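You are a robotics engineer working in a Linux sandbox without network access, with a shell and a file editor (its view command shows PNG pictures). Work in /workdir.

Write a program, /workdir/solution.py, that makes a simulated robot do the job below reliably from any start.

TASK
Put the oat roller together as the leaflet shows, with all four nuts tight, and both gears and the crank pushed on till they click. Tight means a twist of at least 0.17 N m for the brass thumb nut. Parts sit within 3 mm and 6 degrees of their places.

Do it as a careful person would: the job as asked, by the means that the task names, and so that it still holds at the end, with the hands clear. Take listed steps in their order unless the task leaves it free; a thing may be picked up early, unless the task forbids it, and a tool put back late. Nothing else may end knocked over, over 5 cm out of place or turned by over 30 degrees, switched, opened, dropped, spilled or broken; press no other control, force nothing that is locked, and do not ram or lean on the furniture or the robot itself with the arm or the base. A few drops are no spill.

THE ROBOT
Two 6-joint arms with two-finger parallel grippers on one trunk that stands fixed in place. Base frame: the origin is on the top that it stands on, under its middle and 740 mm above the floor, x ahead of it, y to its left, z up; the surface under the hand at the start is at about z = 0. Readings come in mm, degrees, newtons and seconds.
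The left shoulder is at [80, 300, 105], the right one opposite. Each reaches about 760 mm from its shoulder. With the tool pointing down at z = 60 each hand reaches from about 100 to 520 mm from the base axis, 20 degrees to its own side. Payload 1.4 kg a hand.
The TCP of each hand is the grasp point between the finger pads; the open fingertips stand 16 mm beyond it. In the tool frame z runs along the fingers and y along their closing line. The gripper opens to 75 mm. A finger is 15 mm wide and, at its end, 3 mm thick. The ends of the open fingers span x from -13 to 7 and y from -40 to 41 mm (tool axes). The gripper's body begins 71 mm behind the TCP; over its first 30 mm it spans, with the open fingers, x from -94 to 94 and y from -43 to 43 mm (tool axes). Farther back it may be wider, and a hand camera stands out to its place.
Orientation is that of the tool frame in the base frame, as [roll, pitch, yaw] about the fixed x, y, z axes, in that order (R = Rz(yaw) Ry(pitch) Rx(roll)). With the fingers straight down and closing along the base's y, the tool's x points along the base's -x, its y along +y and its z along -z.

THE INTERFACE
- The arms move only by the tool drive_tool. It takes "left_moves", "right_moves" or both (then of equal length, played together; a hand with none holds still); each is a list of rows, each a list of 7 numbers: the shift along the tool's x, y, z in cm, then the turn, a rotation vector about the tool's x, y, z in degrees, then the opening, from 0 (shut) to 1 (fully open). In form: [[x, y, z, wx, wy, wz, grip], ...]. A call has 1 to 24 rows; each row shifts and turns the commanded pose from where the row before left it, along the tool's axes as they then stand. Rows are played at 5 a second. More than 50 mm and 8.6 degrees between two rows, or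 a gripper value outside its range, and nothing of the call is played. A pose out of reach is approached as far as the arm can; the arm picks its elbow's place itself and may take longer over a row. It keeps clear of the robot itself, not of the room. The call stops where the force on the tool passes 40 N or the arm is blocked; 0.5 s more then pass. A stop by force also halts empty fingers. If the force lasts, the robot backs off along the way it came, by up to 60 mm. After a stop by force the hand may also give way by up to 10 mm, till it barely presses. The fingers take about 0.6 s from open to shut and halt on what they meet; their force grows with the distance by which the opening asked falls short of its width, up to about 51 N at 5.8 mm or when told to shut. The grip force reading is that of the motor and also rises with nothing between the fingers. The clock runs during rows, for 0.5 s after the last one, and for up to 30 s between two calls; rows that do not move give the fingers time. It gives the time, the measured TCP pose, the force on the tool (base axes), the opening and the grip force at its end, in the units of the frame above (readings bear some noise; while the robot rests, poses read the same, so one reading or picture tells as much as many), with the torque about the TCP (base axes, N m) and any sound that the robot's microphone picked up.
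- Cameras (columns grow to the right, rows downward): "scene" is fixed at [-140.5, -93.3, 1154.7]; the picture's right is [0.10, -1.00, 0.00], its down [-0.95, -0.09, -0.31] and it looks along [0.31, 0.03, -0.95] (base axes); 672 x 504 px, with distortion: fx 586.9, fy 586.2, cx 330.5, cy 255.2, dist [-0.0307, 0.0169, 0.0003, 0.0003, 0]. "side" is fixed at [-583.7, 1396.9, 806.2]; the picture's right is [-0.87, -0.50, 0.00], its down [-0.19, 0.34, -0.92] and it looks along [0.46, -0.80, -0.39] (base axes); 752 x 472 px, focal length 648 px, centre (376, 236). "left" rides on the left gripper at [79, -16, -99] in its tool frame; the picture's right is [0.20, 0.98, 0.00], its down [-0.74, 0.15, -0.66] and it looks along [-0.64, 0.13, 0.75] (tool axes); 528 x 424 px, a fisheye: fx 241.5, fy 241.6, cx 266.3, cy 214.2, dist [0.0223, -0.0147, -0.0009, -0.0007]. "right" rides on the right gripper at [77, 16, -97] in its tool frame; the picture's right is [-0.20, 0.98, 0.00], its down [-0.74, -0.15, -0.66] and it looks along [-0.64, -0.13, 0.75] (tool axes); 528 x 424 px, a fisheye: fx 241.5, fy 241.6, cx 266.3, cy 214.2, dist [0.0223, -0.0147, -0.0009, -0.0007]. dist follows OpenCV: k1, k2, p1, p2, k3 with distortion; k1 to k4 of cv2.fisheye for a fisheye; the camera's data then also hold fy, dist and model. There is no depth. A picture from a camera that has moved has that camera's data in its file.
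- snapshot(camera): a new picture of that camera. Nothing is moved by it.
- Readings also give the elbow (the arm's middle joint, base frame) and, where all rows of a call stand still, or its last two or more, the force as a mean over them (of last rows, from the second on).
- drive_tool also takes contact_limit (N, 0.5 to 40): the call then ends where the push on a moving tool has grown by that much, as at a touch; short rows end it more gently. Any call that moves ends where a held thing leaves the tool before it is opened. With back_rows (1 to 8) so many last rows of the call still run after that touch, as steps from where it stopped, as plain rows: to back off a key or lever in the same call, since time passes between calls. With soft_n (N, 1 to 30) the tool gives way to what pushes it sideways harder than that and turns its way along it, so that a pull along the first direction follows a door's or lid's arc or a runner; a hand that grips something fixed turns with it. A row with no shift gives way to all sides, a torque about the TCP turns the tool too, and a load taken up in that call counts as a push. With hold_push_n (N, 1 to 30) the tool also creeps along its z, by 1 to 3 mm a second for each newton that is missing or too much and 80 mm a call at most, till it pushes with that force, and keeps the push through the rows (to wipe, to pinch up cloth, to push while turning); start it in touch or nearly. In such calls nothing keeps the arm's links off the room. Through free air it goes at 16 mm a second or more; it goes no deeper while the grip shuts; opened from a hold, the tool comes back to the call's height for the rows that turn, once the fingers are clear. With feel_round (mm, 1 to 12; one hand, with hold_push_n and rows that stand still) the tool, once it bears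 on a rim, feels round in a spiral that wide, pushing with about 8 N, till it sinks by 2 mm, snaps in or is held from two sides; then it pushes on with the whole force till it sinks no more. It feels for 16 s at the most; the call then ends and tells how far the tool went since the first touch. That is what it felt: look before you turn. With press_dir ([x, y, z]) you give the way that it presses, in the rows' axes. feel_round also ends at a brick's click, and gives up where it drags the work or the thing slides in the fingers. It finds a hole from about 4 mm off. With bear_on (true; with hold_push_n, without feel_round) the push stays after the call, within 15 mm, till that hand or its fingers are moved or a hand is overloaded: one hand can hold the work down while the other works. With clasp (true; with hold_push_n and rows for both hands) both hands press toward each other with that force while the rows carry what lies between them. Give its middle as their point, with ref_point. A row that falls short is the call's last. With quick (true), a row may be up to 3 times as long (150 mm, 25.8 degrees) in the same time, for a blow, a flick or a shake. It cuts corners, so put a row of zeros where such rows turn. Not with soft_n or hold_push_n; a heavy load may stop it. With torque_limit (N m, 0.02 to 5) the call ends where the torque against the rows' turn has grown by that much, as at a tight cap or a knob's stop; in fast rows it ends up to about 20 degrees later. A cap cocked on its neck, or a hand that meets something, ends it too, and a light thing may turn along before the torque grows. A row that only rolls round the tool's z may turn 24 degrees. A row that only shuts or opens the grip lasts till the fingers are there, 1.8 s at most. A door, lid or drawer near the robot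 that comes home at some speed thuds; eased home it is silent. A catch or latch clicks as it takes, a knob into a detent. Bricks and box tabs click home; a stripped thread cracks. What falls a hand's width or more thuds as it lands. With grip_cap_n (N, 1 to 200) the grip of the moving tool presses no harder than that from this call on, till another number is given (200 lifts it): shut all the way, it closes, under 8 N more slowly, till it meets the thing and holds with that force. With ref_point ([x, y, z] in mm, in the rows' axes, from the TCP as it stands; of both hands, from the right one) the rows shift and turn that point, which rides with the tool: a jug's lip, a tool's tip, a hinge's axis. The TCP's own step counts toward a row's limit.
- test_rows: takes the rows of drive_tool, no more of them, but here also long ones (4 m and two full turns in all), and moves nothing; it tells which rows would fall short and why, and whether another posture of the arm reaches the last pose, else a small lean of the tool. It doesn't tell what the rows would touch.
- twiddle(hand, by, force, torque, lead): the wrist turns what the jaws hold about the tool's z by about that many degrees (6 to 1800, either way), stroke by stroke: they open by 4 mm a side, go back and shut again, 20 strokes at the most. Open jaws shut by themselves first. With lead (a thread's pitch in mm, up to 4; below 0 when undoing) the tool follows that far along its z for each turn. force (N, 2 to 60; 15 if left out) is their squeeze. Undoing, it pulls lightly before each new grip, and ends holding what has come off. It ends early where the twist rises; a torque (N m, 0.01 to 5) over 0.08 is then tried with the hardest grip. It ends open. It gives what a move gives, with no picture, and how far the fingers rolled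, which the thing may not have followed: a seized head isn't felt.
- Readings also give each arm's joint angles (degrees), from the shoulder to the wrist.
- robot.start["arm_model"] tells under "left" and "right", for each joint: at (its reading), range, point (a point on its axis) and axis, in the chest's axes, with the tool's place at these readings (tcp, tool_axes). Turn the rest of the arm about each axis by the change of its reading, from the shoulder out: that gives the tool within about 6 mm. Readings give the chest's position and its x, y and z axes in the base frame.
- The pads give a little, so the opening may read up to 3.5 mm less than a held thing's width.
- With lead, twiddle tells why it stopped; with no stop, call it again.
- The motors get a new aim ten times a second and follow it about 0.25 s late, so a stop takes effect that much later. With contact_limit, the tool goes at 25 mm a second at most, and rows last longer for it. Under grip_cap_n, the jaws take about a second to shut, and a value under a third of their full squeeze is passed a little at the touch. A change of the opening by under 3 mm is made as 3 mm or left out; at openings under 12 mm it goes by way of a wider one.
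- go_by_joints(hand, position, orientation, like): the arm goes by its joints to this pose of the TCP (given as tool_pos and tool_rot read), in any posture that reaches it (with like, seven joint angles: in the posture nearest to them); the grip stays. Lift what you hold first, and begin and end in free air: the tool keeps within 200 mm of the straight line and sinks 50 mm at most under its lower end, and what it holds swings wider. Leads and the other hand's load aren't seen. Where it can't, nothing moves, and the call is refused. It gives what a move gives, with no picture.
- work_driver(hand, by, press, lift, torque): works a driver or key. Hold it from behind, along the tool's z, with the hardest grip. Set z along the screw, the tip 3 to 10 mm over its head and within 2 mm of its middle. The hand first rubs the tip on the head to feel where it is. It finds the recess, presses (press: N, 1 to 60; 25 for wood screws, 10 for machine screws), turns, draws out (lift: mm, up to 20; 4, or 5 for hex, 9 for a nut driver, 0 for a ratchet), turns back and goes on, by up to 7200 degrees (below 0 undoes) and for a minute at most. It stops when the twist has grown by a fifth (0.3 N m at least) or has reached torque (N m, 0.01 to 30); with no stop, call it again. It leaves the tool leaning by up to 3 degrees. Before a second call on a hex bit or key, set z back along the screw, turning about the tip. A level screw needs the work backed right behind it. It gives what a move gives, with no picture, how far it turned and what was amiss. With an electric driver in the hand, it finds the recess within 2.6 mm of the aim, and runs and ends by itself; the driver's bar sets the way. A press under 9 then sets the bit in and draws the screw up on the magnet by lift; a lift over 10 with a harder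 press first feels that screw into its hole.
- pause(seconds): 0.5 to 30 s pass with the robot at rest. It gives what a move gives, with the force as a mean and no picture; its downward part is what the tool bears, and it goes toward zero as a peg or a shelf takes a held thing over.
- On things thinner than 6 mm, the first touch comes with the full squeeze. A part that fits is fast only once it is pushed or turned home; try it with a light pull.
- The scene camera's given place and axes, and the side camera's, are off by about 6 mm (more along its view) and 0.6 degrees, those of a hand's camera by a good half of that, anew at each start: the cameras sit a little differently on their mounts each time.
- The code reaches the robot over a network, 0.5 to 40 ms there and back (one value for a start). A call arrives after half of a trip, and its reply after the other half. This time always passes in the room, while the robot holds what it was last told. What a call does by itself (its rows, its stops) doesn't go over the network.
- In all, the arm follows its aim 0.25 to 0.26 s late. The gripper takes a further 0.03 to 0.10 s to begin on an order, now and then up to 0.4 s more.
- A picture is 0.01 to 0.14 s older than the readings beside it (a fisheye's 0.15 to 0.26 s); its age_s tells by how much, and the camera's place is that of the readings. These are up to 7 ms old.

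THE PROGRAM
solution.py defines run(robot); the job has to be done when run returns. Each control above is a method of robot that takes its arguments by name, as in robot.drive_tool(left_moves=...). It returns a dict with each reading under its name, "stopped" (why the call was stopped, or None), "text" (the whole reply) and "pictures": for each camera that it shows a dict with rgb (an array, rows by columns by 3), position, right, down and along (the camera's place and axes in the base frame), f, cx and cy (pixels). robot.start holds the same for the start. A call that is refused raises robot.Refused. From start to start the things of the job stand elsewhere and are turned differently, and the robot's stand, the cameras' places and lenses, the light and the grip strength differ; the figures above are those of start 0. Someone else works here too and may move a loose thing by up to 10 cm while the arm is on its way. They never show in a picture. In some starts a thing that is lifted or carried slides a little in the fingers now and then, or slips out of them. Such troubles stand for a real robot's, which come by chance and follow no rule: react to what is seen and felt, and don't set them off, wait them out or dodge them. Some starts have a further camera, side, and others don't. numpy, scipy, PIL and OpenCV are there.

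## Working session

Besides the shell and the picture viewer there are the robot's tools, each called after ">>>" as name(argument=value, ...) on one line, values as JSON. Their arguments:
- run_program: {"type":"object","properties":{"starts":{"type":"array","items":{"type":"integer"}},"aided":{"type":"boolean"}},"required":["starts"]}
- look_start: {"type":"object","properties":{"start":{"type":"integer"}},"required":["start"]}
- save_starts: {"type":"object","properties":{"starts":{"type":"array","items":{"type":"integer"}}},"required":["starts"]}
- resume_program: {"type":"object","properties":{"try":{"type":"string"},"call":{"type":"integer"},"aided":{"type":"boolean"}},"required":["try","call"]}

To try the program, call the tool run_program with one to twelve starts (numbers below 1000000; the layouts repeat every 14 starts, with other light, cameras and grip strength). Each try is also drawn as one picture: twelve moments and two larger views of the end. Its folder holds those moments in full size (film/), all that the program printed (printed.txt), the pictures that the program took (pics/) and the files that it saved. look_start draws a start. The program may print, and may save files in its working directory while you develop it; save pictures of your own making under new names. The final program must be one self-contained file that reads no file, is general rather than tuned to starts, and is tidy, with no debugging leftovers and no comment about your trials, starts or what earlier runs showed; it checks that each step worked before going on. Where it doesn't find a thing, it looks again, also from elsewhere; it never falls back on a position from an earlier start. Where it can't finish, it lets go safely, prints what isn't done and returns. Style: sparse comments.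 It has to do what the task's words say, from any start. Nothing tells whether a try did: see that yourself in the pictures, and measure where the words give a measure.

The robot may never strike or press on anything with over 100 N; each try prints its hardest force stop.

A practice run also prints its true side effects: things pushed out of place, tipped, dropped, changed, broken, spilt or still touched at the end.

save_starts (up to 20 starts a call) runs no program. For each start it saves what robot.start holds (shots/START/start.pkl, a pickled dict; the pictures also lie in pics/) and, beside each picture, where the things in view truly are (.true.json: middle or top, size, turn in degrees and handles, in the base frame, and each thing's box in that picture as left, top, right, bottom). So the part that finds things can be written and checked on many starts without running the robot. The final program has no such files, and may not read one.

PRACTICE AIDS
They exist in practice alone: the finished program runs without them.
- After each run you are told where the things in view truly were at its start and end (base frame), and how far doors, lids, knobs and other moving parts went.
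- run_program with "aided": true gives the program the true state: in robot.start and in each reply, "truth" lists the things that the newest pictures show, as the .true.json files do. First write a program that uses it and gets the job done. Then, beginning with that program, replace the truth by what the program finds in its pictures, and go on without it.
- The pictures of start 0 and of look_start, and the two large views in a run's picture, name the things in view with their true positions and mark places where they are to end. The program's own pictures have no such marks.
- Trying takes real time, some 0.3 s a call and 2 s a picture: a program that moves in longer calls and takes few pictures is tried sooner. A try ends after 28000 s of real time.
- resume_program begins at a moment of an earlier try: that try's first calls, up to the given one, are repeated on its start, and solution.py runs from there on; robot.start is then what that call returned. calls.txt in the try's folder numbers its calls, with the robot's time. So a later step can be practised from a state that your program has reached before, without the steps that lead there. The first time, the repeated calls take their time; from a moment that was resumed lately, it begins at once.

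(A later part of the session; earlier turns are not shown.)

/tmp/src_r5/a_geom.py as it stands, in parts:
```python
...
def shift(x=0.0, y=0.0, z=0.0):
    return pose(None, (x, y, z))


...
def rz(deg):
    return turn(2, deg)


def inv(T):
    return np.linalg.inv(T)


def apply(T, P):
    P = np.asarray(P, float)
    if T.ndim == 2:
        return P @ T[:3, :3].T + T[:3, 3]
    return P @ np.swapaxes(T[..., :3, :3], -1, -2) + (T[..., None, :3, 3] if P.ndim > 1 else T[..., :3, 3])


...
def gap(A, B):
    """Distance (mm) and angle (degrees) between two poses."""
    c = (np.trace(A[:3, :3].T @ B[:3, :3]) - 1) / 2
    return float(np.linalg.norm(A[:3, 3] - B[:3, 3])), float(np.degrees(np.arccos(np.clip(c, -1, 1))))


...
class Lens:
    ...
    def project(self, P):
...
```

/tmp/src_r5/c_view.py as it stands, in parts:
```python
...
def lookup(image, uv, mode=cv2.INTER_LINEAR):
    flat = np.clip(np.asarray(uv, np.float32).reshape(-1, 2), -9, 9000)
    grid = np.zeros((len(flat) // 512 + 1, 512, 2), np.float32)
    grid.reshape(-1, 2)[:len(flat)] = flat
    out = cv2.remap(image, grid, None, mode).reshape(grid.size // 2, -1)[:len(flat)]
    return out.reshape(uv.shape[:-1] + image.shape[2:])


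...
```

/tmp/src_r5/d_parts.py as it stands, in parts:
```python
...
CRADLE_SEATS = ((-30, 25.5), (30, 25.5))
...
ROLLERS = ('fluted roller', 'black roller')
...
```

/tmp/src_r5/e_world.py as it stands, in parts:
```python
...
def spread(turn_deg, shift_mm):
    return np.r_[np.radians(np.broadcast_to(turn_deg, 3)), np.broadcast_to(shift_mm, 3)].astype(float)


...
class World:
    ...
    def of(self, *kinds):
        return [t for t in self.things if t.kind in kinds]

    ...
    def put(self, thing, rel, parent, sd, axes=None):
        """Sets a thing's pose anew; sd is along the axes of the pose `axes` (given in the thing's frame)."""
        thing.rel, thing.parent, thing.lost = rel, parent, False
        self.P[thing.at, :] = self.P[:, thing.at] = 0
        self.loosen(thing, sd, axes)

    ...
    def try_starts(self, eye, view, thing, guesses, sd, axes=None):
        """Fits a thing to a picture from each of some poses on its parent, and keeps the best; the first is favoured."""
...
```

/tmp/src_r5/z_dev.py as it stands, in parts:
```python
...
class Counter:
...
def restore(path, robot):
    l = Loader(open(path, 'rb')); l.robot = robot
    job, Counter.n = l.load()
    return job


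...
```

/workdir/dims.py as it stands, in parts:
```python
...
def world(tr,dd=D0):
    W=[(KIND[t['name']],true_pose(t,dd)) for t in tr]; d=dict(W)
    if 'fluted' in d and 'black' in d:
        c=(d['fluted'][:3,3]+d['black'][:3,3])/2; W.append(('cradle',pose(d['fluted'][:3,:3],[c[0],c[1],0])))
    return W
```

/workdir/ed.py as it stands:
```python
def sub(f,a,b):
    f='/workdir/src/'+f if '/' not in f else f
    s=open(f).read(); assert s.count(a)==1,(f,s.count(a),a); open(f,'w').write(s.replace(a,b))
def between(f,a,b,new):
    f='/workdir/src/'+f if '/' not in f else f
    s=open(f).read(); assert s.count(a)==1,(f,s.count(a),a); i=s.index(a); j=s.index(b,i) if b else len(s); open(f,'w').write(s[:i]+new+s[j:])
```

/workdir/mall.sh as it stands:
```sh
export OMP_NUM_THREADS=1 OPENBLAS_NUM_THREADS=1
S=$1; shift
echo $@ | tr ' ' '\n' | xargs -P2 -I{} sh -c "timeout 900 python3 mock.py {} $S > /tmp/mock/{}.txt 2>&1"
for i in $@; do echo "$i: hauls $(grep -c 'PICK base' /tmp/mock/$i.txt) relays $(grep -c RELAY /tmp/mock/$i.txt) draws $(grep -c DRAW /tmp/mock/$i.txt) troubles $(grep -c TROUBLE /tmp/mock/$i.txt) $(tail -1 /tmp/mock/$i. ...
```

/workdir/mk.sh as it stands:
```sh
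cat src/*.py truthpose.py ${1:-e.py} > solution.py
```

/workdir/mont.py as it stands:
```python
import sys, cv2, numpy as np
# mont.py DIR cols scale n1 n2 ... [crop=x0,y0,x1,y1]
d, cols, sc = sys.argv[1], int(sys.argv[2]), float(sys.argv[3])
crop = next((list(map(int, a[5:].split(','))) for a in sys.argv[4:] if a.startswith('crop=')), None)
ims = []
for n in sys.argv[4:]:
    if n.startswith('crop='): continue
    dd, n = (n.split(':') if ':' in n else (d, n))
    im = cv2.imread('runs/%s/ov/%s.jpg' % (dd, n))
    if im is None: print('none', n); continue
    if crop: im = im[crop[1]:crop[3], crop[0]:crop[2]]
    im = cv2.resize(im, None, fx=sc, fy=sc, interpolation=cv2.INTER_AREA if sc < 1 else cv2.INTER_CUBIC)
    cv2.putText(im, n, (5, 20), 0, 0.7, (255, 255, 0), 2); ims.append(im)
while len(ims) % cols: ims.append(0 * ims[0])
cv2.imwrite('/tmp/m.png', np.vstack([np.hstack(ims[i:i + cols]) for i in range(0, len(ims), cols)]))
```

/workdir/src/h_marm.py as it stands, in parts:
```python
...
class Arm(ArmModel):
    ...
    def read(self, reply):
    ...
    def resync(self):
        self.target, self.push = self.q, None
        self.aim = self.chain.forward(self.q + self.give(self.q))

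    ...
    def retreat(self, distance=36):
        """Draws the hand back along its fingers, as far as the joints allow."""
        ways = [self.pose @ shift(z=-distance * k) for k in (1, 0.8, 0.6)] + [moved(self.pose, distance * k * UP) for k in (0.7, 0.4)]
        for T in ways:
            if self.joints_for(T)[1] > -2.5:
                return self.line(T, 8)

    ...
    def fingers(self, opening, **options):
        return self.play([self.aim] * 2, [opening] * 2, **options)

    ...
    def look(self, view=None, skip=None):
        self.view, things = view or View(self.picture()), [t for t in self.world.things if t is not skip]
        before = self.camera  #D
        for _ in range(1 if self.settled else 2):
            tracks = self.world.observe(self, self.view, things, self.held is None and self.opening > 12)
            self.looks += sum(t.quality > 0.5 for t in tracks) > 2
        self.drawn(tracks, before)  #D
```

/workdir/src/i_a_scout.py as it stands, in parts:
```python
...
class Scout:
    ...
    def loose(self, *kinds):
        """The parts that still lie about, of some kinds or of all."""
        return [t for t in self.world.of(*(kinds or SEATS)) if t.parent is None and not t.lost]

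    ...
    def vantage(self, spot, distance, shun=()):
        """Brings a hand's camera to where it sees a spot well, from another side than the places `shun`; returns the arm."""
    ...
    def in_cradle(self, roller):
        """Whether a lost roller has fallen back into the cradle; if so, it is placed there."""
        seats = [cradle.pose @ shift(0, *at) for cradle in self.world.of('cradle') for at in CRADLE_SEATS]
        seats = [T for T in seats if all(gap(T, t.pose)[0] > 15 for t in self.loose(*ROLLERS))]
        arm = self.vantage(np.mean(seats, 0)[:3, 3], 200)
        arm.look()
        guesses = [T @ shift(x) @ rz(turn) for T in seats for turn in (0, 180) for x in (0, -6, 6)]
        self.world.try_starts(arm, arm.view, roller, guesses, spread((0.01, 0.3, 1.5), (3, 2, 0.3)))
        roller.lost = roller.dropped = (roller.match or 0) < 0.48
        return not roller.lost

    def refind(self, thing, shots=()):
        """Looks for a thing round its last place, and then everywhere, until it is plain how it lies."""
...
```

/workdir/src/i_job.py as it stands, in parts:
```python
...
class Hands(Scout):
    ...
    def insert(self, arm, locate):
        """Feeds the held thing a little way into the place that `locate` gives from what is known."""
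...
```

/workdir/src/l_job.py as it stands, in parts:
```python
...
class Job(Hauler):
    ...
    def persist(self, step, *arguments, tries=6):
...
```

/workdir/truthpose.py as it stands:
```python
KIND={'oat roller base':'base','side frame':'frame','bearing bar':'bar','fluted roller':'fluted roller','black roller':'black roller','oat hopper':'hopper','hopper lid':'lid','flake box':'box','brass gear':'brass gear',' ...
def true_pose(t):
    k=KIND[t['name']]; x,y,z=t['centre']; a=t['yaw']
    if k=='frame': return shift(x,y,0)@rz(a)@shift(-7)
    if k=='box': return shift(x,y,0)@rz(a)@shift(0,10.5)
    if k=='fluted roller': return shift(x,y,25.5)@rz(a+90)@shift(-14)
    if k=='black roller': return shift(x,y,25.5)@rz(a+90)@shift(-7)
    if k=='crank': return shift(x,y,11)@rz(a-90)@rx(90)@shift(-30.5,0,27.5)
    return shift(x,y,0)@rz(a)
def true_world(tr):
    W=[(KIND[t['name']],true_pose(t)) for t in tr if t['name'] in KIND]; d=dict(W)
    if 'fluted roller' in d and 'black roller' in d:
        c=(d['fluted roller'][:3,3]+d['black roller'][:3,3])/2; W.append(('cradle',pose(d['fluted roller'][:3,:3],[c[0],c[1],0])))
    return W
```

```bash
cd /workdir; python3 - <<'EOF'
import sys; sys.path.insert(0,'/workdir')
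from ed import *
sub('i_a_scout.py', """        roller.lost = roller.dropped = (roller.match or 0) < 0.48
        return not roller.lost
""", """        roller.lost = (roller.match or 0) < 0.48
        roller.dropped &= roller.lost
        return not roller.lost
""")
EOF
cat > e_cr.py <<'EOF'


def run(robot):
    robot = Counter(robot)
    job = restore('/workdir/runs/028_start115/ck_fluted.pkl', robot)
    for arm in job.arms:
        arm.refused = []
        arm.read(robot.start); arm.resync(); arm.grip = arm.opening
    flu, bla = job.world.of('fluted roller')[0], job.world.of('black roller')[0]
    flu.lost = flu.dropped = True
    job.arms[1].fingers(70); job.arms[1].retreat(30)
    job.persist(job.fit, 'fluted roller')
    # false-positive test: pretend the black one is lost and look, then an empty seat
    bla.lost = True
    log('black', job.in_cradle(bla), bla.match, bla.middle)
    keep = flu.rel, flu.parent
    flu.parent, flu.lost = None, True
    log('empty fluted', job.in_cradle(flu), flu.match, flu.middle)
    job.world.put(flu, keep[0], keep[1], spread(0.5, 0.5))
    job.persist(job.fit, 'black roller')
    for r in (flu, bla):
        keep = r.rel, r.parent
        r.parent, r.lost = None, True
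        log('empty', r.kind, job.in_cradle(r), r.match, r.middle)
        job.world.put(r, keep[0], keep[1], spread(0.5, 0.5))
EOF
sh mk.sh e_cr.py; ls runs/028_start115/*.pkl; sed -n '370,374p' runs/028_start115/calls.txt | cut -c1-150
```

```text
runs/028_start115/ck_box.pkl
runs/028_start115/ck_fluted.pkl
runs/028_start115/ck_frame.pkl
370 715.0 s drive_tool
371 716.1 s drive_tool
372 717.5 s drive_tool
373 719.4 s drive_tool
374 719.4 s snapshot
```

>>> resume_program(try="028_start115", call=372)

```text
start 115: the program ran to its end; ended at 814 s after 63 calls; force stops 0; side effects: none; picture: runs/031_start115/film.png
truly, at the start (base frame, mm): oat roller base middle [371.0, -335.0, 62.0], turned 164.0 degrees; side frame middle [186.0, -350.0, 41.0], turned 126.0 degrees; bearing bar middle [456.0, 66.0, 11.0], turned 79.0 degrees; side frame middle [130.0, -116.0, 41.0], turned -37.0 degrees; bearing bar middle [298.0, -109.0, 11.0], turned -16.0 degrees; fluted roller middle [251.0, -536.0, 26.0], turned 168.0 degrees; black roller middle [311.0, -542.0, 26.0], turned 168.0 degrees; oat hopper middle [421.0, -506.0, 38.0], turned 13.0 degrees; hopper lid middle [600.0, -564.0, 17.0], turned -8.0 degrees; flake box middle [440.0, -118.0, 20.0], turned 157.0 degrees; brass gear middle [102.0, -506.0, 6.0], turned 124.0 degrees; white gear middle [424.0, -619.0, 6.0], turned -175.0 degrees; roller crank middle [338.0, -805.0, 11.0], turned -13.0 degrees; brass thumb nut middle [330.0, 28.0, 8.0], turned 180.0 degrees; brass thumb nut middle [151.0, -253.0, 8.0], turned -53.0 degrees; brass thumb nut middle [337.0, 144.0, 8.0], turned -15.0 degrees
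truly, at the end (base frame, mm): oat roller base middle [358.0, -75.0, 62.0], turned -171.0 degrees; side frame middle [312.0, -82.0, 61.0], turned -171.0 degrees; bearing bar middle [456.0, 66.0, 11.0], turned 79.0 degrees; side frame middle [403.0, -67.0, 61.0], turned 9.0 degrees; bearing bar middle [273.0, 115.0, 11.0], turned 4.0 degrees; fluted roller middle [343.0, -61.0, 96.0], turned 99.0 degrees; black roller middle [354.0, -91.0, 97.0], turned 99.0 degrees; oat hopper middle [421.0, -506.0, 38.0], turned 13.0 degrees; hopper lid middle [600.0, -564.0, 17.0], turned -8.0 degrees; flake box middle [358.0, -67.0, 40.0], turned -171.0 degrees; white gear middle [424.0, -619.0, 6.0], turned -175.0 degrees; roller crank middle [338.0, -805.0, 11.0], turned -13.0 degrees; brass thumb nut middle [300.0, 236.0, 8.0], turned 22.0 degrees; brass thumb nut middle [151.0, -253.0, 8.0], turned -53.0 degrees; brass thumb nut middle [337.0, 144.0, 8.0], turned -15.0 degrees; brass thumb nut middle [247.0, -188.0, 8.0], turned 102.0 degrees
```

```bash
cd /workdir; cut -c1-200 runs/031_start115/log.txt | grep -v "  look" | head -70; cat runs/031_start115/printed.txt
```

```text
362 861    ! ['stopped in row 6 (right hand): the held thing left the tool; the commanded pose is now the measured one']
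362 861    ! ['stopped in row 6 (right hand): the held thing left the tool; the commanded pose is now the measured one']
365 866   scene bas81 lid92 hop73 fra62 fra82 cra65 bla-- box81 cra78 bar87 bar90 whi100 bra-- nut86 nut91 nut86 nut85
365 866 GONE fluted roller True None [ 247. -534.   26.]
366 867   scene bas81 lid95 hop72 fra60 fra82 cra68 bla-- box81 cra76 bar86 bar90 whi100 bra-- nut85 nut89 nut86 nut84
366 868 find fluted roller --
368 874 starts [0.78 0.75 0.75 0.64 0.64 0.64]
368 875 FETCH fluted roller [3.0] [0.4, 0.5, 0.5]
368 875 PICK fluted roller right [ 250. -523.   26.] tool z [ 0.03 -0.01 -1.  ] x [-0.98  0.2  -0.03] centre [ 0.   0.  13.5] cost 1.26 3.0 6
375 887 settle [-0.24 -0.12  0.29]
376 890 closed 59.7 for 60 rel [-0.1 -0.2  0.   0.2 -0.2 -0.3]
378 894 in hand [ 0.2 -0.1  0.3  0.2  0.1  0.2] 0.8596966992305234 F [ 0.31 -0.54 -4.97] [-0.01  0.05  0.02]
378 894 CARRY fluted roller 1.0 tool z [-0.05  0.3  -0.95]
380 908 in hand [ 0.7 -0.4  0.5  1.   0.1 -2.2] 0.9607366327041119 F [ 0.11 -0.04 -2.7 ] [-0.01 -0.02  0.02]
382 913 in hand [ 0.7 -0.4  0.4  1.1  0.1 -2.3] 0.9510800597052009 F [ 0.3   0.78 -3.26] [-0.06 -0.02 -0.03]
388 925 settle [-0.25 -0.19  1.31]
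389 928 bite [0. 0.] left 16.3 of 21 F [3.67 0.91 2.34] [-0.02  0.    0.03] off [-0.2 -0.1 -0.1  0.4 -5.9 15.2] None
390 931 slide 0 F [ 1.88 -1.06  3.62] [-0.11 -0.22  0.01] off [-0.6  0.1  0.3  0.1 -1.9  0.3] None
393 937 starts [0.9  0.87 0.86 0.85]
393 937 MISFIT fluted roller 0.8663437165922409 [1.2 1.  0.3 0.3] [ 0.   0.2  0.3 -1.  -0.5  1.1]
393 937 MISFIT fluted roller 0.8663437165922409 [1.2 1.  0.3 0.3] [ 0.   0.2  0.3 -1.  -0.5  1.1]
393 937 MISFIT fluted roller 0.8663437165922409 [1.2 1.  0.3 0.3] [ 0.   0.2  0.3 -1.  -0.5  1.1]
394 938 STEP OK fit ['fluted roller'] clock 762.4
396 945 starts [0.33 0.29 0.29 0.27 0.28 0.28 0.57 0.58 0.58 0.53 0.54 0.53]
396 945 black True 0.5834988148031449 [ 308.6  -540.27   25.65]
398 948 starts [0.36 0.33 0.33 0.29 0.3  0.3 ]
398 948 empty fluted False 0.3292561820729621 [ 247.06 -534.48   25.67]
399 950   scene bas82 lid91 hop71 fra54 fra75 cra61 flu90 bla83 box75 cra76 bar86 bar90 whi91 bra-- nut82 nut91 nut86 nut86
399 955 FETCH black roller [4.1] [1.5, 1.6, 1.8]
399 955 PICK black roller right [ 310. -534.   26.] tool z [ 0.03 -0.01 -1.  ] x [-0.98  0.17 -0.03] centre [ 0.   0.  13.5] cost 1.26 4.08 6
406 969 settle [ 0.01 -0.06 -0.58]
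407 971 closed 59.7 for 60 rel [-0.1  0.   0.2 -0.  -0.1  0.6]
409 975 in hand [-0.4 -0.1 -0.4  0.2 -0.  -0. ] 0.8309391984491523 F [ 0.29  0.01 -5.54] [ 0.02  0.04 -0.01]
409 975 CARRY black roller 2.0 tool z [-0.02  0.14 -0.99]
411 989 in hand [-0.3 -0.2 -0.2 -0.2  0.   0.3] 0.6629140634653555 F [-2.59 -1.   -5.11] [ 0.03 -0.04  0.04]
413 994 in hand [-0.7  0.  -0.7  0.6 -0.1 -0.4] 0.7388144408830161 F [ 2.31  1.35 -2.43] [0.04 0.02 0.  ]
415 999 settle [ 0.21 -0.25 -0.21]
416 1002 bite [0. 0.] left 16.1 of 21 F [ 0.32 -0.58  0.1 ] [-0.03  0.01 -0.02] off [ 0.2  0.1  0.1  0.6 -2.5 16. ] None
417 1005 slide 0 F [ 0.45  0.24 -2.74] [-0.04  0.01 -0.04] off [ 0.3  0.2  0.1 -0.   1.  -0.4] None
420 1010 starts [0.76 0.72 0.75 0.74]
420 1010 MISFIT black roller 0.725308412970182 [1.5 1.3 0.8 0.8] [-0.  -0.2  0.8 -0.8 -1.3  1.3]
420 1010 MISFIT black roller 0.725308412970182 [1.5 1.3 0.8 0.8] [-0.  -0.2  0.8 -0.8 -1.3  1.3]
420 1010 MISFIT black roller 0.725308412970182 [1.5 1.3 0.8 0.8] [-0.  -0.2  0.8 -0.8 -1.3  1.3]
421 1011 STEP OK fit ['black roller'] clock 807.0
423 1016 starts [0.3  0.27 0.27 0.29 0.29 0.29 0.52 0.51 0.52 0.49 0.49 0.49]
423 1016 empty fluted roller True 0.5159186362294471 [ 307.69 -543.38   25.82]
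425 1019 starts [0.35 0.32 0.32 0.31 0.31 0.3  0.48 0.48 0.48 0.47 0.46 0.46]
425 1019 empty black roller True 0.4835336579275536 [ 308.75 -536.7    25.75]
```

```bash
cd /workdir; ls runs/031_start115/ov | tail -22 | tr '\n' ' '; python3 mont.py 031_start115 2 0.6 368 396 423 425
```

```text
368.jpg 370.jpg 372.jpg 378.jpg 380.jpg 382.jpg 393.jpg 396.jpg 398.jpg 401.jpg 403.jpg 409.jpg 411.jpg 413.jpg 420.jpg 423.jpg 425.jpg 
```

View /tmp/m.png

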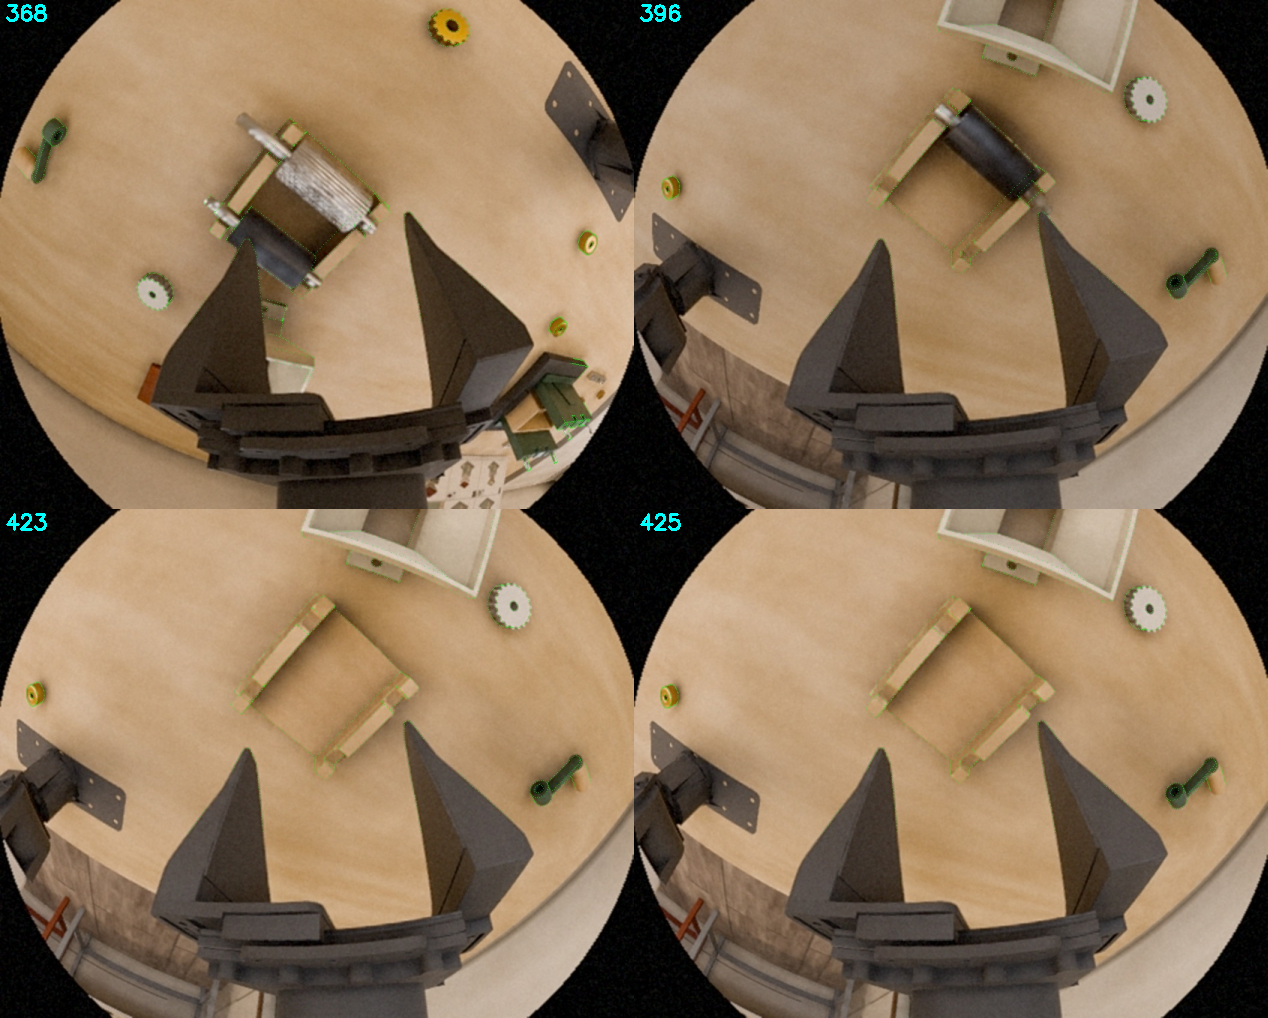

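```bash
cd /workdir; cat src/c_view.py | sed -n 1,67p; grep -n "def lookup" -A8 src/*.py
```

```text
# ---------------------------------------------------------------- pictures

def lookup(image, uv, mode=cv2.INTER_LINEAR):
    flat = np.clip(np.asarray(uv, np.float32).reshape(-1, 2), -9, 9000)
    grid = np.zeros((len(flat) // 512 + 1, 512, 2), np.float32)
    grid.reshape(-1, 2)[:len(flat)] = flat
    out = cv2.remap(image, grid, None, mode).reshape(grid.size // 2, -1)[:len(flat)]
    return out.reshape(uv.shape[:-1] + image.shape[2:])


class View:
    def __init__(self, pic):
        self.lens = Lens(pic)
        self.rgb = pic['rgb'][..., :3].astype(np.float32)
        self.soft = cv2.GaussianBlur(self.rgb, (0, 0), 0.5)
        grain = np.abs(self.rgb - cv2.blur(self.rgb, (3, 3)))[self.rgb.sum(2) > 60]
        self.floor = 2.0 + 1.2 * float(np.median(grain))
        self.fields = {}
        self.free = np.ones(self.rgb.shape[:2], np.uint8)

    def field(self, blur):
        """Edge strength with its doubled direction angle, blurred."""
        if not self.fields:
            im = cv2.GaussianBlur(self.rgb, (0, 0), 0.8)
            gx, gy = cv2.Scharr(im, -1, 1, 0) / 32, cv2.Scharr(im, -1, 0, 1) / 32
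            a, b = (gx * gx - gy * gy).sum(2), 2 * (gx * gy).sum(2)
            power = np.hypot(a, b)
            size = np.sqrt(power)
            local = cv2.dilate(size, np.ones((5, 5), np.uint8))
            scale = power / (power + 4 * self.floor ** 2) * size / (local + 1e-3) / (power + 1e-3)
            self.fields[0] = np.dstack([a * scale, b * scale]).astype(np.float32)
        if blur not in self.fields:
            self.fields[blur] = cv2.GaussianBlur(self.fields[0], (0, 0), blur) * np.float32(np.hypot(1, blur))
        return self.fields[blur]

    def inside(self, Pc, uv):
        ok = (uv[..., 0] > 3) & (uv[..., 0] < self.lens.w - 4) & (uv[..., 1] > 3) & (uv[..., 1] < self.lens.h - 4)
        return ok & (unit(Pc)[..., 2] > 0.47) & (lookup(self.free, uv, cv2.INTER_NEAREST) > 0)

    def trace(self, Pc, Dc):
        """Pixels of edge points, their normals, and the pixels moved along these per mm."""
        uv = self.lens.project(Pc)
        J = np.stack([self.lens.project(Pc + 0.05 * e) - uv for e in np.eye(3)], -1) / 0.05
        t = np.einsum('nij,nj->ni', J, Dc)
        n = unit(t)[:, ::-1] * [1, -1]
        return uv, n, np.einsum('ni,nij->nj', n, J), np.linalg.norm(t, axis=1)

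    def peaks(self, uv, n, reach):
        """Offsets along n of the colour edges near uv, and their strengths (0 to 1)."""
        s = np.arange(-reach - 1, reach + 1.01, 0.5)
        line = uv[:, None] + s[:, None] * n[:, None]
        t = (n[:, ::-1] * [1, -1])[:, None]
        profile = sum(lookup(self.soft, line + k * t, cv2.INTER_CUBIC) for k in (-1, 0, 1)) / 3
        g = np.linalg.norm(profile[:, 2:] - profile[:, :-2], axis=2)
        a, b, c = g[:, :-2], g[:, 1:-1], g[:, 2:]
        offset = s[2:-2] + 0.25 * np.clip((a - c) / np.minimum(a - 2 * b + c, -1e-6), -1, 1)
        strength = b * b / (b * b + 6 * self.floor ** 2) * np.sqrt(b / (b.max(1, keepdims=True) + 1e-6))
        return offset, np.where((b >= a) & (b > c) & (b > self.floor), strength, 0.0)


def associate(offset, strength, expected, spread):
    """The likeliest edge for each point, and its weight."""
    like = strength * np.exp(-0.5 * ((offset - expected[:, None]) / spread) ** 2)
    rows, best = np.arange(len(like)), like.argmax(1)
    return offset[rows, best], like[rows, best] ** 2 / (like.sum(1) + 0.1) / 0.9
src/c_view.py:5:def lookup(image, uv, mode=cv2.INTER_LINEAR):
src/c_view.py-6-    flat = np.clip(np.asarray(uv, np.float32).reshape(-1, 2), -9, 9000)
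src/c_view.py-7-    grid = np.zeros((len(flat) // 512 + 1, 512, 2), np.float32)
src/c_view.py-8-    grid.reshape(-1, 2)[:len(flat)] = flat
src/c_view.py-9-    out = cv2.remap(image, grid, None, mode).reshape(grid.size // 2, -1)[:len(flat)]
src/c_view.py-10-    return out.reshape(uv.shape[:-1] + image.shape[2:])
src/c_view.py-11-
src/c_view.py-12-
src/c_view.py-13-class View:
```

```bash
cd /workdir; python3 - <<'EOF'
import sys; sys.path.insert(0,'/workdir')
from ed import *
between('i_a_scout.py', "    def in_cradle(self, roller):", "    def refind(", '''    def in_cradle(self, roller):
        """Whether a lost roller has fallen back into the cradle; if so, it is placed there."""
        def warmth(P):
            rgb = lookup(arm.view.soft, arm.view.lens.project(apply(inv(arm.camera), P))) + 6
            return np.median(np.log(rgb[:, 0] / rgb[:, 2]))

        cradle, along = self.world.of('cradle')[0], np.outer(np.arange(-20, 21, 4), X)
        arm = self.vantage(cradle.middle, 200)
        arm.look()
        wood = warmth(apply(cradle.pose, [(x, y, 29) for x in (-39, 39) for y in range(-16, 17, 4)]))
        seats = [cradle.pose @ shift(0, *at) for at in CRADLE_SEATS]
        log('warmth', wood, [warmth(apply(T, along)) for T in seats])  #D
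        seats = [T for T in seats if warmth(apply(T, along)) < wood - 0.2 and all(gap(T, t.pose)[0] > 15 for t in self.loose(*ROLLERS))]
        if seats:
            guesses = [T @ shift(x) @ rz(turn) for T in seats for turn in (0, 180) for x in (0, -6, 6)]
            self.world.try_starts(arm, arm.view, roller, guesses, spread((0.01, 0.3, 1.5), (3, 2, 0.3)))
            roller.lost = (roller.match or 0) < 0.42
            roller.dropped &= roller.lost
        return not roller.lost

''')
EOF
sed -n '/def in_cradle/,/def refind/p' src/i_a_scout.py; sh mk.sh e_cr.py
```

```text
    def in_cradle(self, roller):
        """Whether a lost roller has fallen back into the cradle; if so, it is placed there."""
        def warmth(P):
            rgb = lookup(arm.view.soft, arm.view.lens.project(apply(inv(arm.camera), P))) + 6
            return np.median(np.log(rgb[:, 0] / rgb[:, 2]))

        cradle, along = self.world.of('cradle')[0], np.outer(np.arange(-20, 21, 4), X)
        arm = self.vantage(cradle.middle, 200)
        arm.look()
        wood = warmth(apply(cradle.pose, [(x, y, 29) for x in (-39, 39) for y in range(-16, 17, 4)]))
        seats = [cradle.pose @ shift(0, *at) for at in CRADLE_SEATS]
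        log('warmth', wood, [warmth(apply(T, along)) for T in seats])  #D
        seats = [T for T in seats if warmth(apply(T, along)) < wood - 0.2 and all(gap(T, t.pose)[0] > 15 for t in self.loose(*ROLLERS))]
        if seats:
            guesses = [T @ shift(x) @ rz(turn) for T in seats for turn in (0, 180) for x in (0, -6, 6)]
            self.world.try_starts(arm, arm.view, roller, guesses, spread((0.01, 0.3, 1.5), (3, 2, 0.3)))
            roller.lost = (roller.match or 0) < 0.42
            roller.dropped &= roller.lost
        return not roller.lost

    def refind(self, thing, shots=()):
```

>>> resume_program(try="028_start115", call=372)

```text
start 115: the program ran to its end; ended at 845 s after 86 calls; force stops 0; side effects: none; picture: runs/032_start115/film.png
truly, at the start (base frame, mm): oat roller base middle [371.0, -335.0, 62.0], turned 164.0 degrees; side frame middle [186.0, -350.0, 41.0], turned 126.0 degrees; bearing bar middle [456.0, 66.0, 11.0], turned 79.0 degrees; side frame middle [130.0, -116.0, 41.0], turned -37.0 degrees; bearing bar middle [298.0, -109.0, 11.0], turned -16.0 degrees; fluted roller middle [251.0, -536.0, 26.0], turned 168.0 degrees; black roller middle [311.0, -542.0, 26.0], turned 168.0 degrees; oat hopper middle [421.0, -506.0, 38.0], turned 13.0 degrees; hopper lid middle [600.0, -564.0, 17.0], turned -8.0 degrees; flake box middle [440.0, -118.0, 20.0], turned 157.0 degrees; brass gear middle [102.0, -506.0, 6.0], turned 124.0 degrees; white gear middle [424.0, -619.0, 6.0], turned -175.0 degrees; roller crank middle [338.0, -805.0, 11.0], turned -13.0 degrees; brass thumb nut middle [330.0, 28.0, 8.0], turned 180.0 degrees; brass thumb nut middle [151.0, -253.0, 8.0], turned -53.0 degrees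; brass thumb nut middle [337.0, 144.0, 8.0], turned -15.0 degrees
truly, at the end (base frame, mm): oat roller base middle [358.0, -75.0, 62.0], turned -171.0 degrees; side frame middle [311.0, -82.0, 61.0], turned -171.0 degrees; bearing bar middle [456.0, 66.0, 11.0], turned 79.0 degrees; side frame middle [403.0, -67.0, 61.0], turned 9.0 degrees; bearing bar middle [273.0, 115.0, 11.0], turned 4.0 degrees; fluted roller middle [341.0, -61.0, 96.0], turned 99.0 degrees; black roller middle [355.0, -91.0, 97.0], turned 100.0 degrees; oat hopper middle [421.0, -506.0, 38.0], turned 13.0 degrees; hopper lid middle [600.0, -564.0, 17.0], turned -8.0 degrees; flake box middle [358.0, -67.0, 40.0], turned -171.0 degrees; white gear middle [424.0, -619.0, 6.0], turned -175.0 degrees; roller crank middle [338.0, -805.0, 11.0], turned -13.0 degrees; brass thumb nut middle [300.0, 236.0, 8.0], turned 22.0 degrees; brass thumb nut middle [151.0, -253.0, 8.0], turned -53.0 degrees; brass thumb nut middle [337.0, 144.0, 8.0], turned -15.0 degrees; brass thumb nut middle [247.0, -188.0, 8.0], turned 102.0 degrees
```

```bash
cd /workdir; grep -E "warmth|empty|black (True|False)|starts|STEP|TROUBLE" runs/032_start115/log.txt | cut -c1-200; cat runs/032_start115/printed.txt
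```

```text
368 14 warmth 0.72540796 [0.16763316, 0.2612824]
368 15 starts [0.7  0.67 0.67 0.62 0.62 0.63]
413 124 starts [0.89 0.88 0.87 0.88]
414 125 STEP OK fit ['fluted roller'] clock 789.2
416 131 warmth 0.67700267 [0.79150516, 0.10553478]
416 132 starts [0.71 0.67 0.68 0.58 0.58 0.58]
416 132 black True 0.6770314372908572 [ 308.42 -540.38   25.53]
418 135 warmth 0.676656 [0.7852788, 0.08795521]
418 135 empty fluted False None [ 14.07 -16.9   96.96]
443 197 starts [0.76 0.71 0.74 0.73]
444 198 STEP OK fit ['black roller'] clock 837.9
446 203 warmth 0.6775584 [0.795315, 0.8768809]
446 203 empty fluted roller False None [ 14.04 -17.06  97.63]
448 205 warmth 0.67161584 [0.80237025, 0.89295423]
448 205 empty black roller False None [ 6.52 15.09 96.77]
```

```bash
cd /workdir; cut -c1-200 runs/032_start115/log.txt | sed -n 1,60p
```

```text
362 2    ! ['stopped in row 6 (right hand): the held thing left the tool; the commanded pose is now the measured one']
362 2    ! ['stopped in row 6 (right hand): the held thing left the tool; the commanded pose is now the measured one']
365 7   scene bas80 lid95 hop72 fra62 fra78 cra63 bla-- box79 cra77 bar86 bar91 whi100 bra-- nut86 nut90 nut85 nut82
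365 7 GONE fluted roller True None [ 247. -534.   26.]
366 8   scene bas81 lid94 hop71 fra63 fra74 cra62 bla-- box77 cra78 bar86 bar90 whi100 bra-- nut84 nut91 nut85 nut87
366 9 find fluted roller --
368 14   look right pic368 [1.2 0.3] bas86 lid79 hop78 fra91 cra61 bla64 box93 cra63 whi88 bra81 nut68 F96
368 14 warmth 0.72540796 [0.16763316, 0.2612824]
368 15 starts [0.7  0.67 0.67 0.62 0.62 0.63]
368 16 FETCH fluted roller [3.0] [0.4, 0.5, 0.5]
368 16 PICK fluted roller right [ 250. -523.   26.] tool z [ 0.03 -0.01 -1.  ] x [-0.98  0.2  -0.03] centre [ 0.   0.  13.5] cost 1.26 3.0 6
370 21   look right pic370 [0.5 0.2] hop75 cra70 flu93 bla57 cra74 whi84 F98
372 24   look right pic372 [0.3 0.1] hop67 cra76 flu90 bla56 cra76 whi91 F97
378 30 settle [ 0.33 -0.44 -0.24]
379 32 closed 59.7 for 60 rel [ 0.   0.  -0.1 -0.4 -0.4  0.3]
381 36   look right pic381 [0.4 0.1] hop76 cra61 flu83 bla62 cra71 whi94
381 36 in hand [ 0.2  0.4  0.4 -0.   0.1  1.1] 0.8691081381271857 F [ 0.14 -0.1  -4.98] [0.03 0.   0.01]
381 36 CARRY fluted roller 1.1 tool z [-0.05  0.31 -0.95]
383 46   look right pic383 [0.2 0.1] bas89 fra79 fra76 flu93 box57 bar90 bar87 nut100
383 46 in hand [ 0.7  0.4  0.7 -0.4  0.1  1.7] 0.9467996306474948 F [-0.27  0.06 -3.45] [ 0.   -0.01 -0.05]
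385 50   look right pic385 [0.6 0.1] bas86 fra79 fra79 flu95 box57 bar90 bar87
385 50 in hand [ 0.7  0.4  0.8 -0.4  0.1  1.8] 0.9675035296533698 F [ 2.93  0.98 -2.93] [ 0.02 -0.03 -0.01]
387 54 settle [ 0.15 -0.21  0.27]
388 60 bite [0. 0.] left 19.1 of 21 F [ 1.52 -2.8   7.82] [-0.19  0.19  0.1 ] off [-0.6 -0.5 -0.3  1.4 -6.9 17.8] None
391 67   look right pic391 [0.2 0.1] bas88 fra69 fra76 flu95 box55 bar89 bar88
391 67 in hand [ 0.7  0.4  0.7 -0.4  0.1  1.7] 0.9624635696405023 F [ 0.88  0.39 -3.99] [ 0.01 -0.02  0.01]
396 76 settle [0.28 0.06 0.36]
397 81 bite [1.2 0. ] left 19.2 of 21 F [ 3.3  -1.16  8.63] [-0.15  0.19  0.08] off [-0.7 -0.4 -0.8  2.1 -6.4 18.1] None
400 87   look right pic400 [0.4 0.1] bas86 fra77 fra76 flu95 box56 bar90 bar87
400 87 in hand [ 0.8  0.4  0.8 -0.3  0.1  1.7] 0.9580703044022874 F [-2.24 -1.31 -4.77] [ 0.01 -0.02  0.03]
406 100 settle [-0.34  0.74 -0.02]
407 104 bite [-1.2  0. ] left 17.0 of 21 F [1.63 0.65 1.53] [ 0.   -0.01  0.  ] off [ 0.1 -0.1  0.1 -0.5 -7.  15.6] None
408 110 slide 0 F [ 2.03 -0.32  2.58] [-0.06 -0.21 -0.02] off [-0.5  0.1  0.1 -0.2 -1.2  1.6] None
410 119 slide 1 F [ 1.88 -0.33  2.91] [-0.07 -0.21 -0.09] off [-0.7  0.1  0.2 -0.1 -0.3  1.3] None
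413 123   look right pic413 [0.8 0.3] bas88 fra71 fra76 box51 bar89 bar88 F72
413 124 starts [0.89 0.88 0.87 0.88]
413 124 MISFIT fluted roller 0.8593438780809484 [1.2 0.3 0.5 0.5] [-0.  -0.1  0.5  0.2 -0.6  1.1]
413 124 MISFIT fluted roller 0.8593438780809484 [1.2 0.3 0.5 0.5] [-0.  -0.1  0.5  0.2 -0.6  1.1]
413 124 MISFIT fluted roller 0.8593438780809484 [1.2 0.3 0.5 0.5] [-0.  -0.1  0.5  0.2 -0.6  1.1]
414 125 STEP OK fit ['fluted roller'] clock 789.2
416 131   look right pic416 [1.2 0.3] hop87 cra62 cra82 whi73 nut70 nut86 F94
416 131 warmth 0.67700267 [0.79150516, 0.10553478]
416 132 starts [0.71 0.67 0.68 0.58 0.58 0.58]
416 132 black True 0.6770314372908572 [ 308.42 -540.38   25.53]
418 135   look right pic418 [0.3 0.1] hop85 cra67 bla63 cra81 whi63 nut72 nut82 F97
418 135 warmth 0.676656 [0.7852788, 0.08795521]
418 135 empty fluted False None [ 14.07 -16.9   96.96]
419 136   scene bas79 lid92 hop72 fra52 fra73 cra69 flu93 bla84 box72 cra75 bar87 bar90 whi92 bra-- nut84 nut90 nut87 nut86
419 141 FETCH black roller [4.2] [1.6, 1.7, 1.7]
419 141 PICK black roller right [ 310. -534.   25.] tool z [ 0.03 -0.01 -1.  ] x [-0.97  0.23 -0.03] centre [ 0.   0.  13.5] cost 1.26 4.16 6
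421 150   look right pic421 [1.  0.2] lid73 hop78 cra66 bla63 cra75 whi88 F98
423 152   look right pic423 [0.3 0.1] hop76 cra71 bla65 cra70 whi92 F97
426 155 settle [ 0.35 -0.37 -0.47]
427 157 closed 59.7 for 60 rel [-0.  -0.2 -0.2 -0.3 -0.3  0.5]
429 160   look right pic429 [0.2 0. ] hop62 cra65 bla81 cra70 whi90
429 160 in hand [-0.5 -0.2 -0.2  0.2 -0.1 -0.2] 0.8392190135941845 F [-0.03 -0.34 -4.94] [-0.02 -0.01  0.03]
429 160 CARRY black roller 1.9 tool z [-0.01  0.14 -0.99]
431 169   look right pic431 [0.4 0.1] bas91 fra72 fra68 flu87 bla73 box65 bar77 bar77 nut89 nut87
431 169 in hand [-1.3  0.1 -0.8  1.5 -0.2 -1.6] 0.7340108931925554 F [-2.02 -0.78 -4.27] [ 0.02 -0.02  0.  ]
433 173   look right pic433 [0.2 0.1] bas91 fra60 fra73 flu76 bla72 box62 bar67 bar78 nut88 nut92
```

```bash
cd /workdir; cp -r src /tmp/src_r6; sh mk.sh; mkdir -p /tmp/mock; time sh mall.sh 1 0 1 2 3 4 5 6 7 8 9 10 11 12 13
```

```text
0: hauls 3 relays 4 draws 0 troubles 0 DONE pics 171 rows 3908 calls 406 cpu 56
1: hauls 2 relays 5 draws 0 troubles 0 DONE pics 167 rows 3694 calls 390 cpu 72
2: hauls 4 relays 10 draws 0 troubles 0 DONE pics 211 rows 4314 calls 472 cpu 89
3: hauls 3 relays 8 draws 0 troubles 0 DONE pics 195 rows 4148 calls 440 cpu 90
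4: hauls 3 relays 4 draws 0 troubles 0 DONE pics 171 rows 4004 calls 409 cpu 62
5: hauls 2 relays 4 draws 0 troubles 0 DONE pics 167 rows 3770 calls 396 cpu 62
6: hauls 3 relays 8 draws 6 troubles 0 DONE pics 214 rows 4578 calls 497 cpu 73
7: hauls 6 relays 6 draws 0 troubles 0 DONE pics 195 rows 4231 calls 452 cpu 71
8: hauls 4 relays 9 draws 7 troubles 0 DONE pics 225 rows 4748 calls 513 cpu 87
9: hauls 4 relays 3 draws 2 troubles 0 DONE pics 175 rows 3991 calls 416 cpu 64
10: hauls 4 relays 7 draws 5 troubles 0 DONE pics 209 rows 4399 calls 473 cpu 69
11: hauls 3 relays 9 draws 4 troubles 3 DONE pics 212 rows 4564 calls 485 cpu 103
12: hauls 3 relays 10 draws 7 troubles 0 DONE pics 228 rows 4634 calls 506 cpu 83
13: hauls 4 relays 3 draws 4 troubles 0 DONE pics 182 rows 3975 calls 427 cpu 51
real	8m44.327s
user	16m58.448s
sys	0m8.799s
```

```bash
cd /workdir; grep -B3 -A2 TROUBLE /tmp/mock/11.txt | cut -c1-220
```

```text
170 68.4 PICK black roller right [297.  20.  16.] tool z [ 0.2  -0.17 -0.97] x [-0.74  0.62 -0.26] centre [0. 0. 0.] cost 0.07 2.37 6
176 68.7 CARRY black roller 1.6 tool z [ 0.15  0.86 -0.48]
183 69.0 STEP OK fit ['black roller'] clock None
183 69.3 TROUBLE Trouble('no finger gets to the place to push') 
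Trying again: no finger gets to the place to push
184 69.6 TROUBLE Trouble('no finger gets to the place to push') 
Trying again: no finger gets to the place to push
185 69.9 TROUBLE Trouble('no finger gets to the place to push') 
Trying again: no finger gets to the place to push
186 70.7 POISE left 1.6747272675551246 [ 0.99 -0.03 -0.14] [-0.99 -0.12 -0.  ]
```

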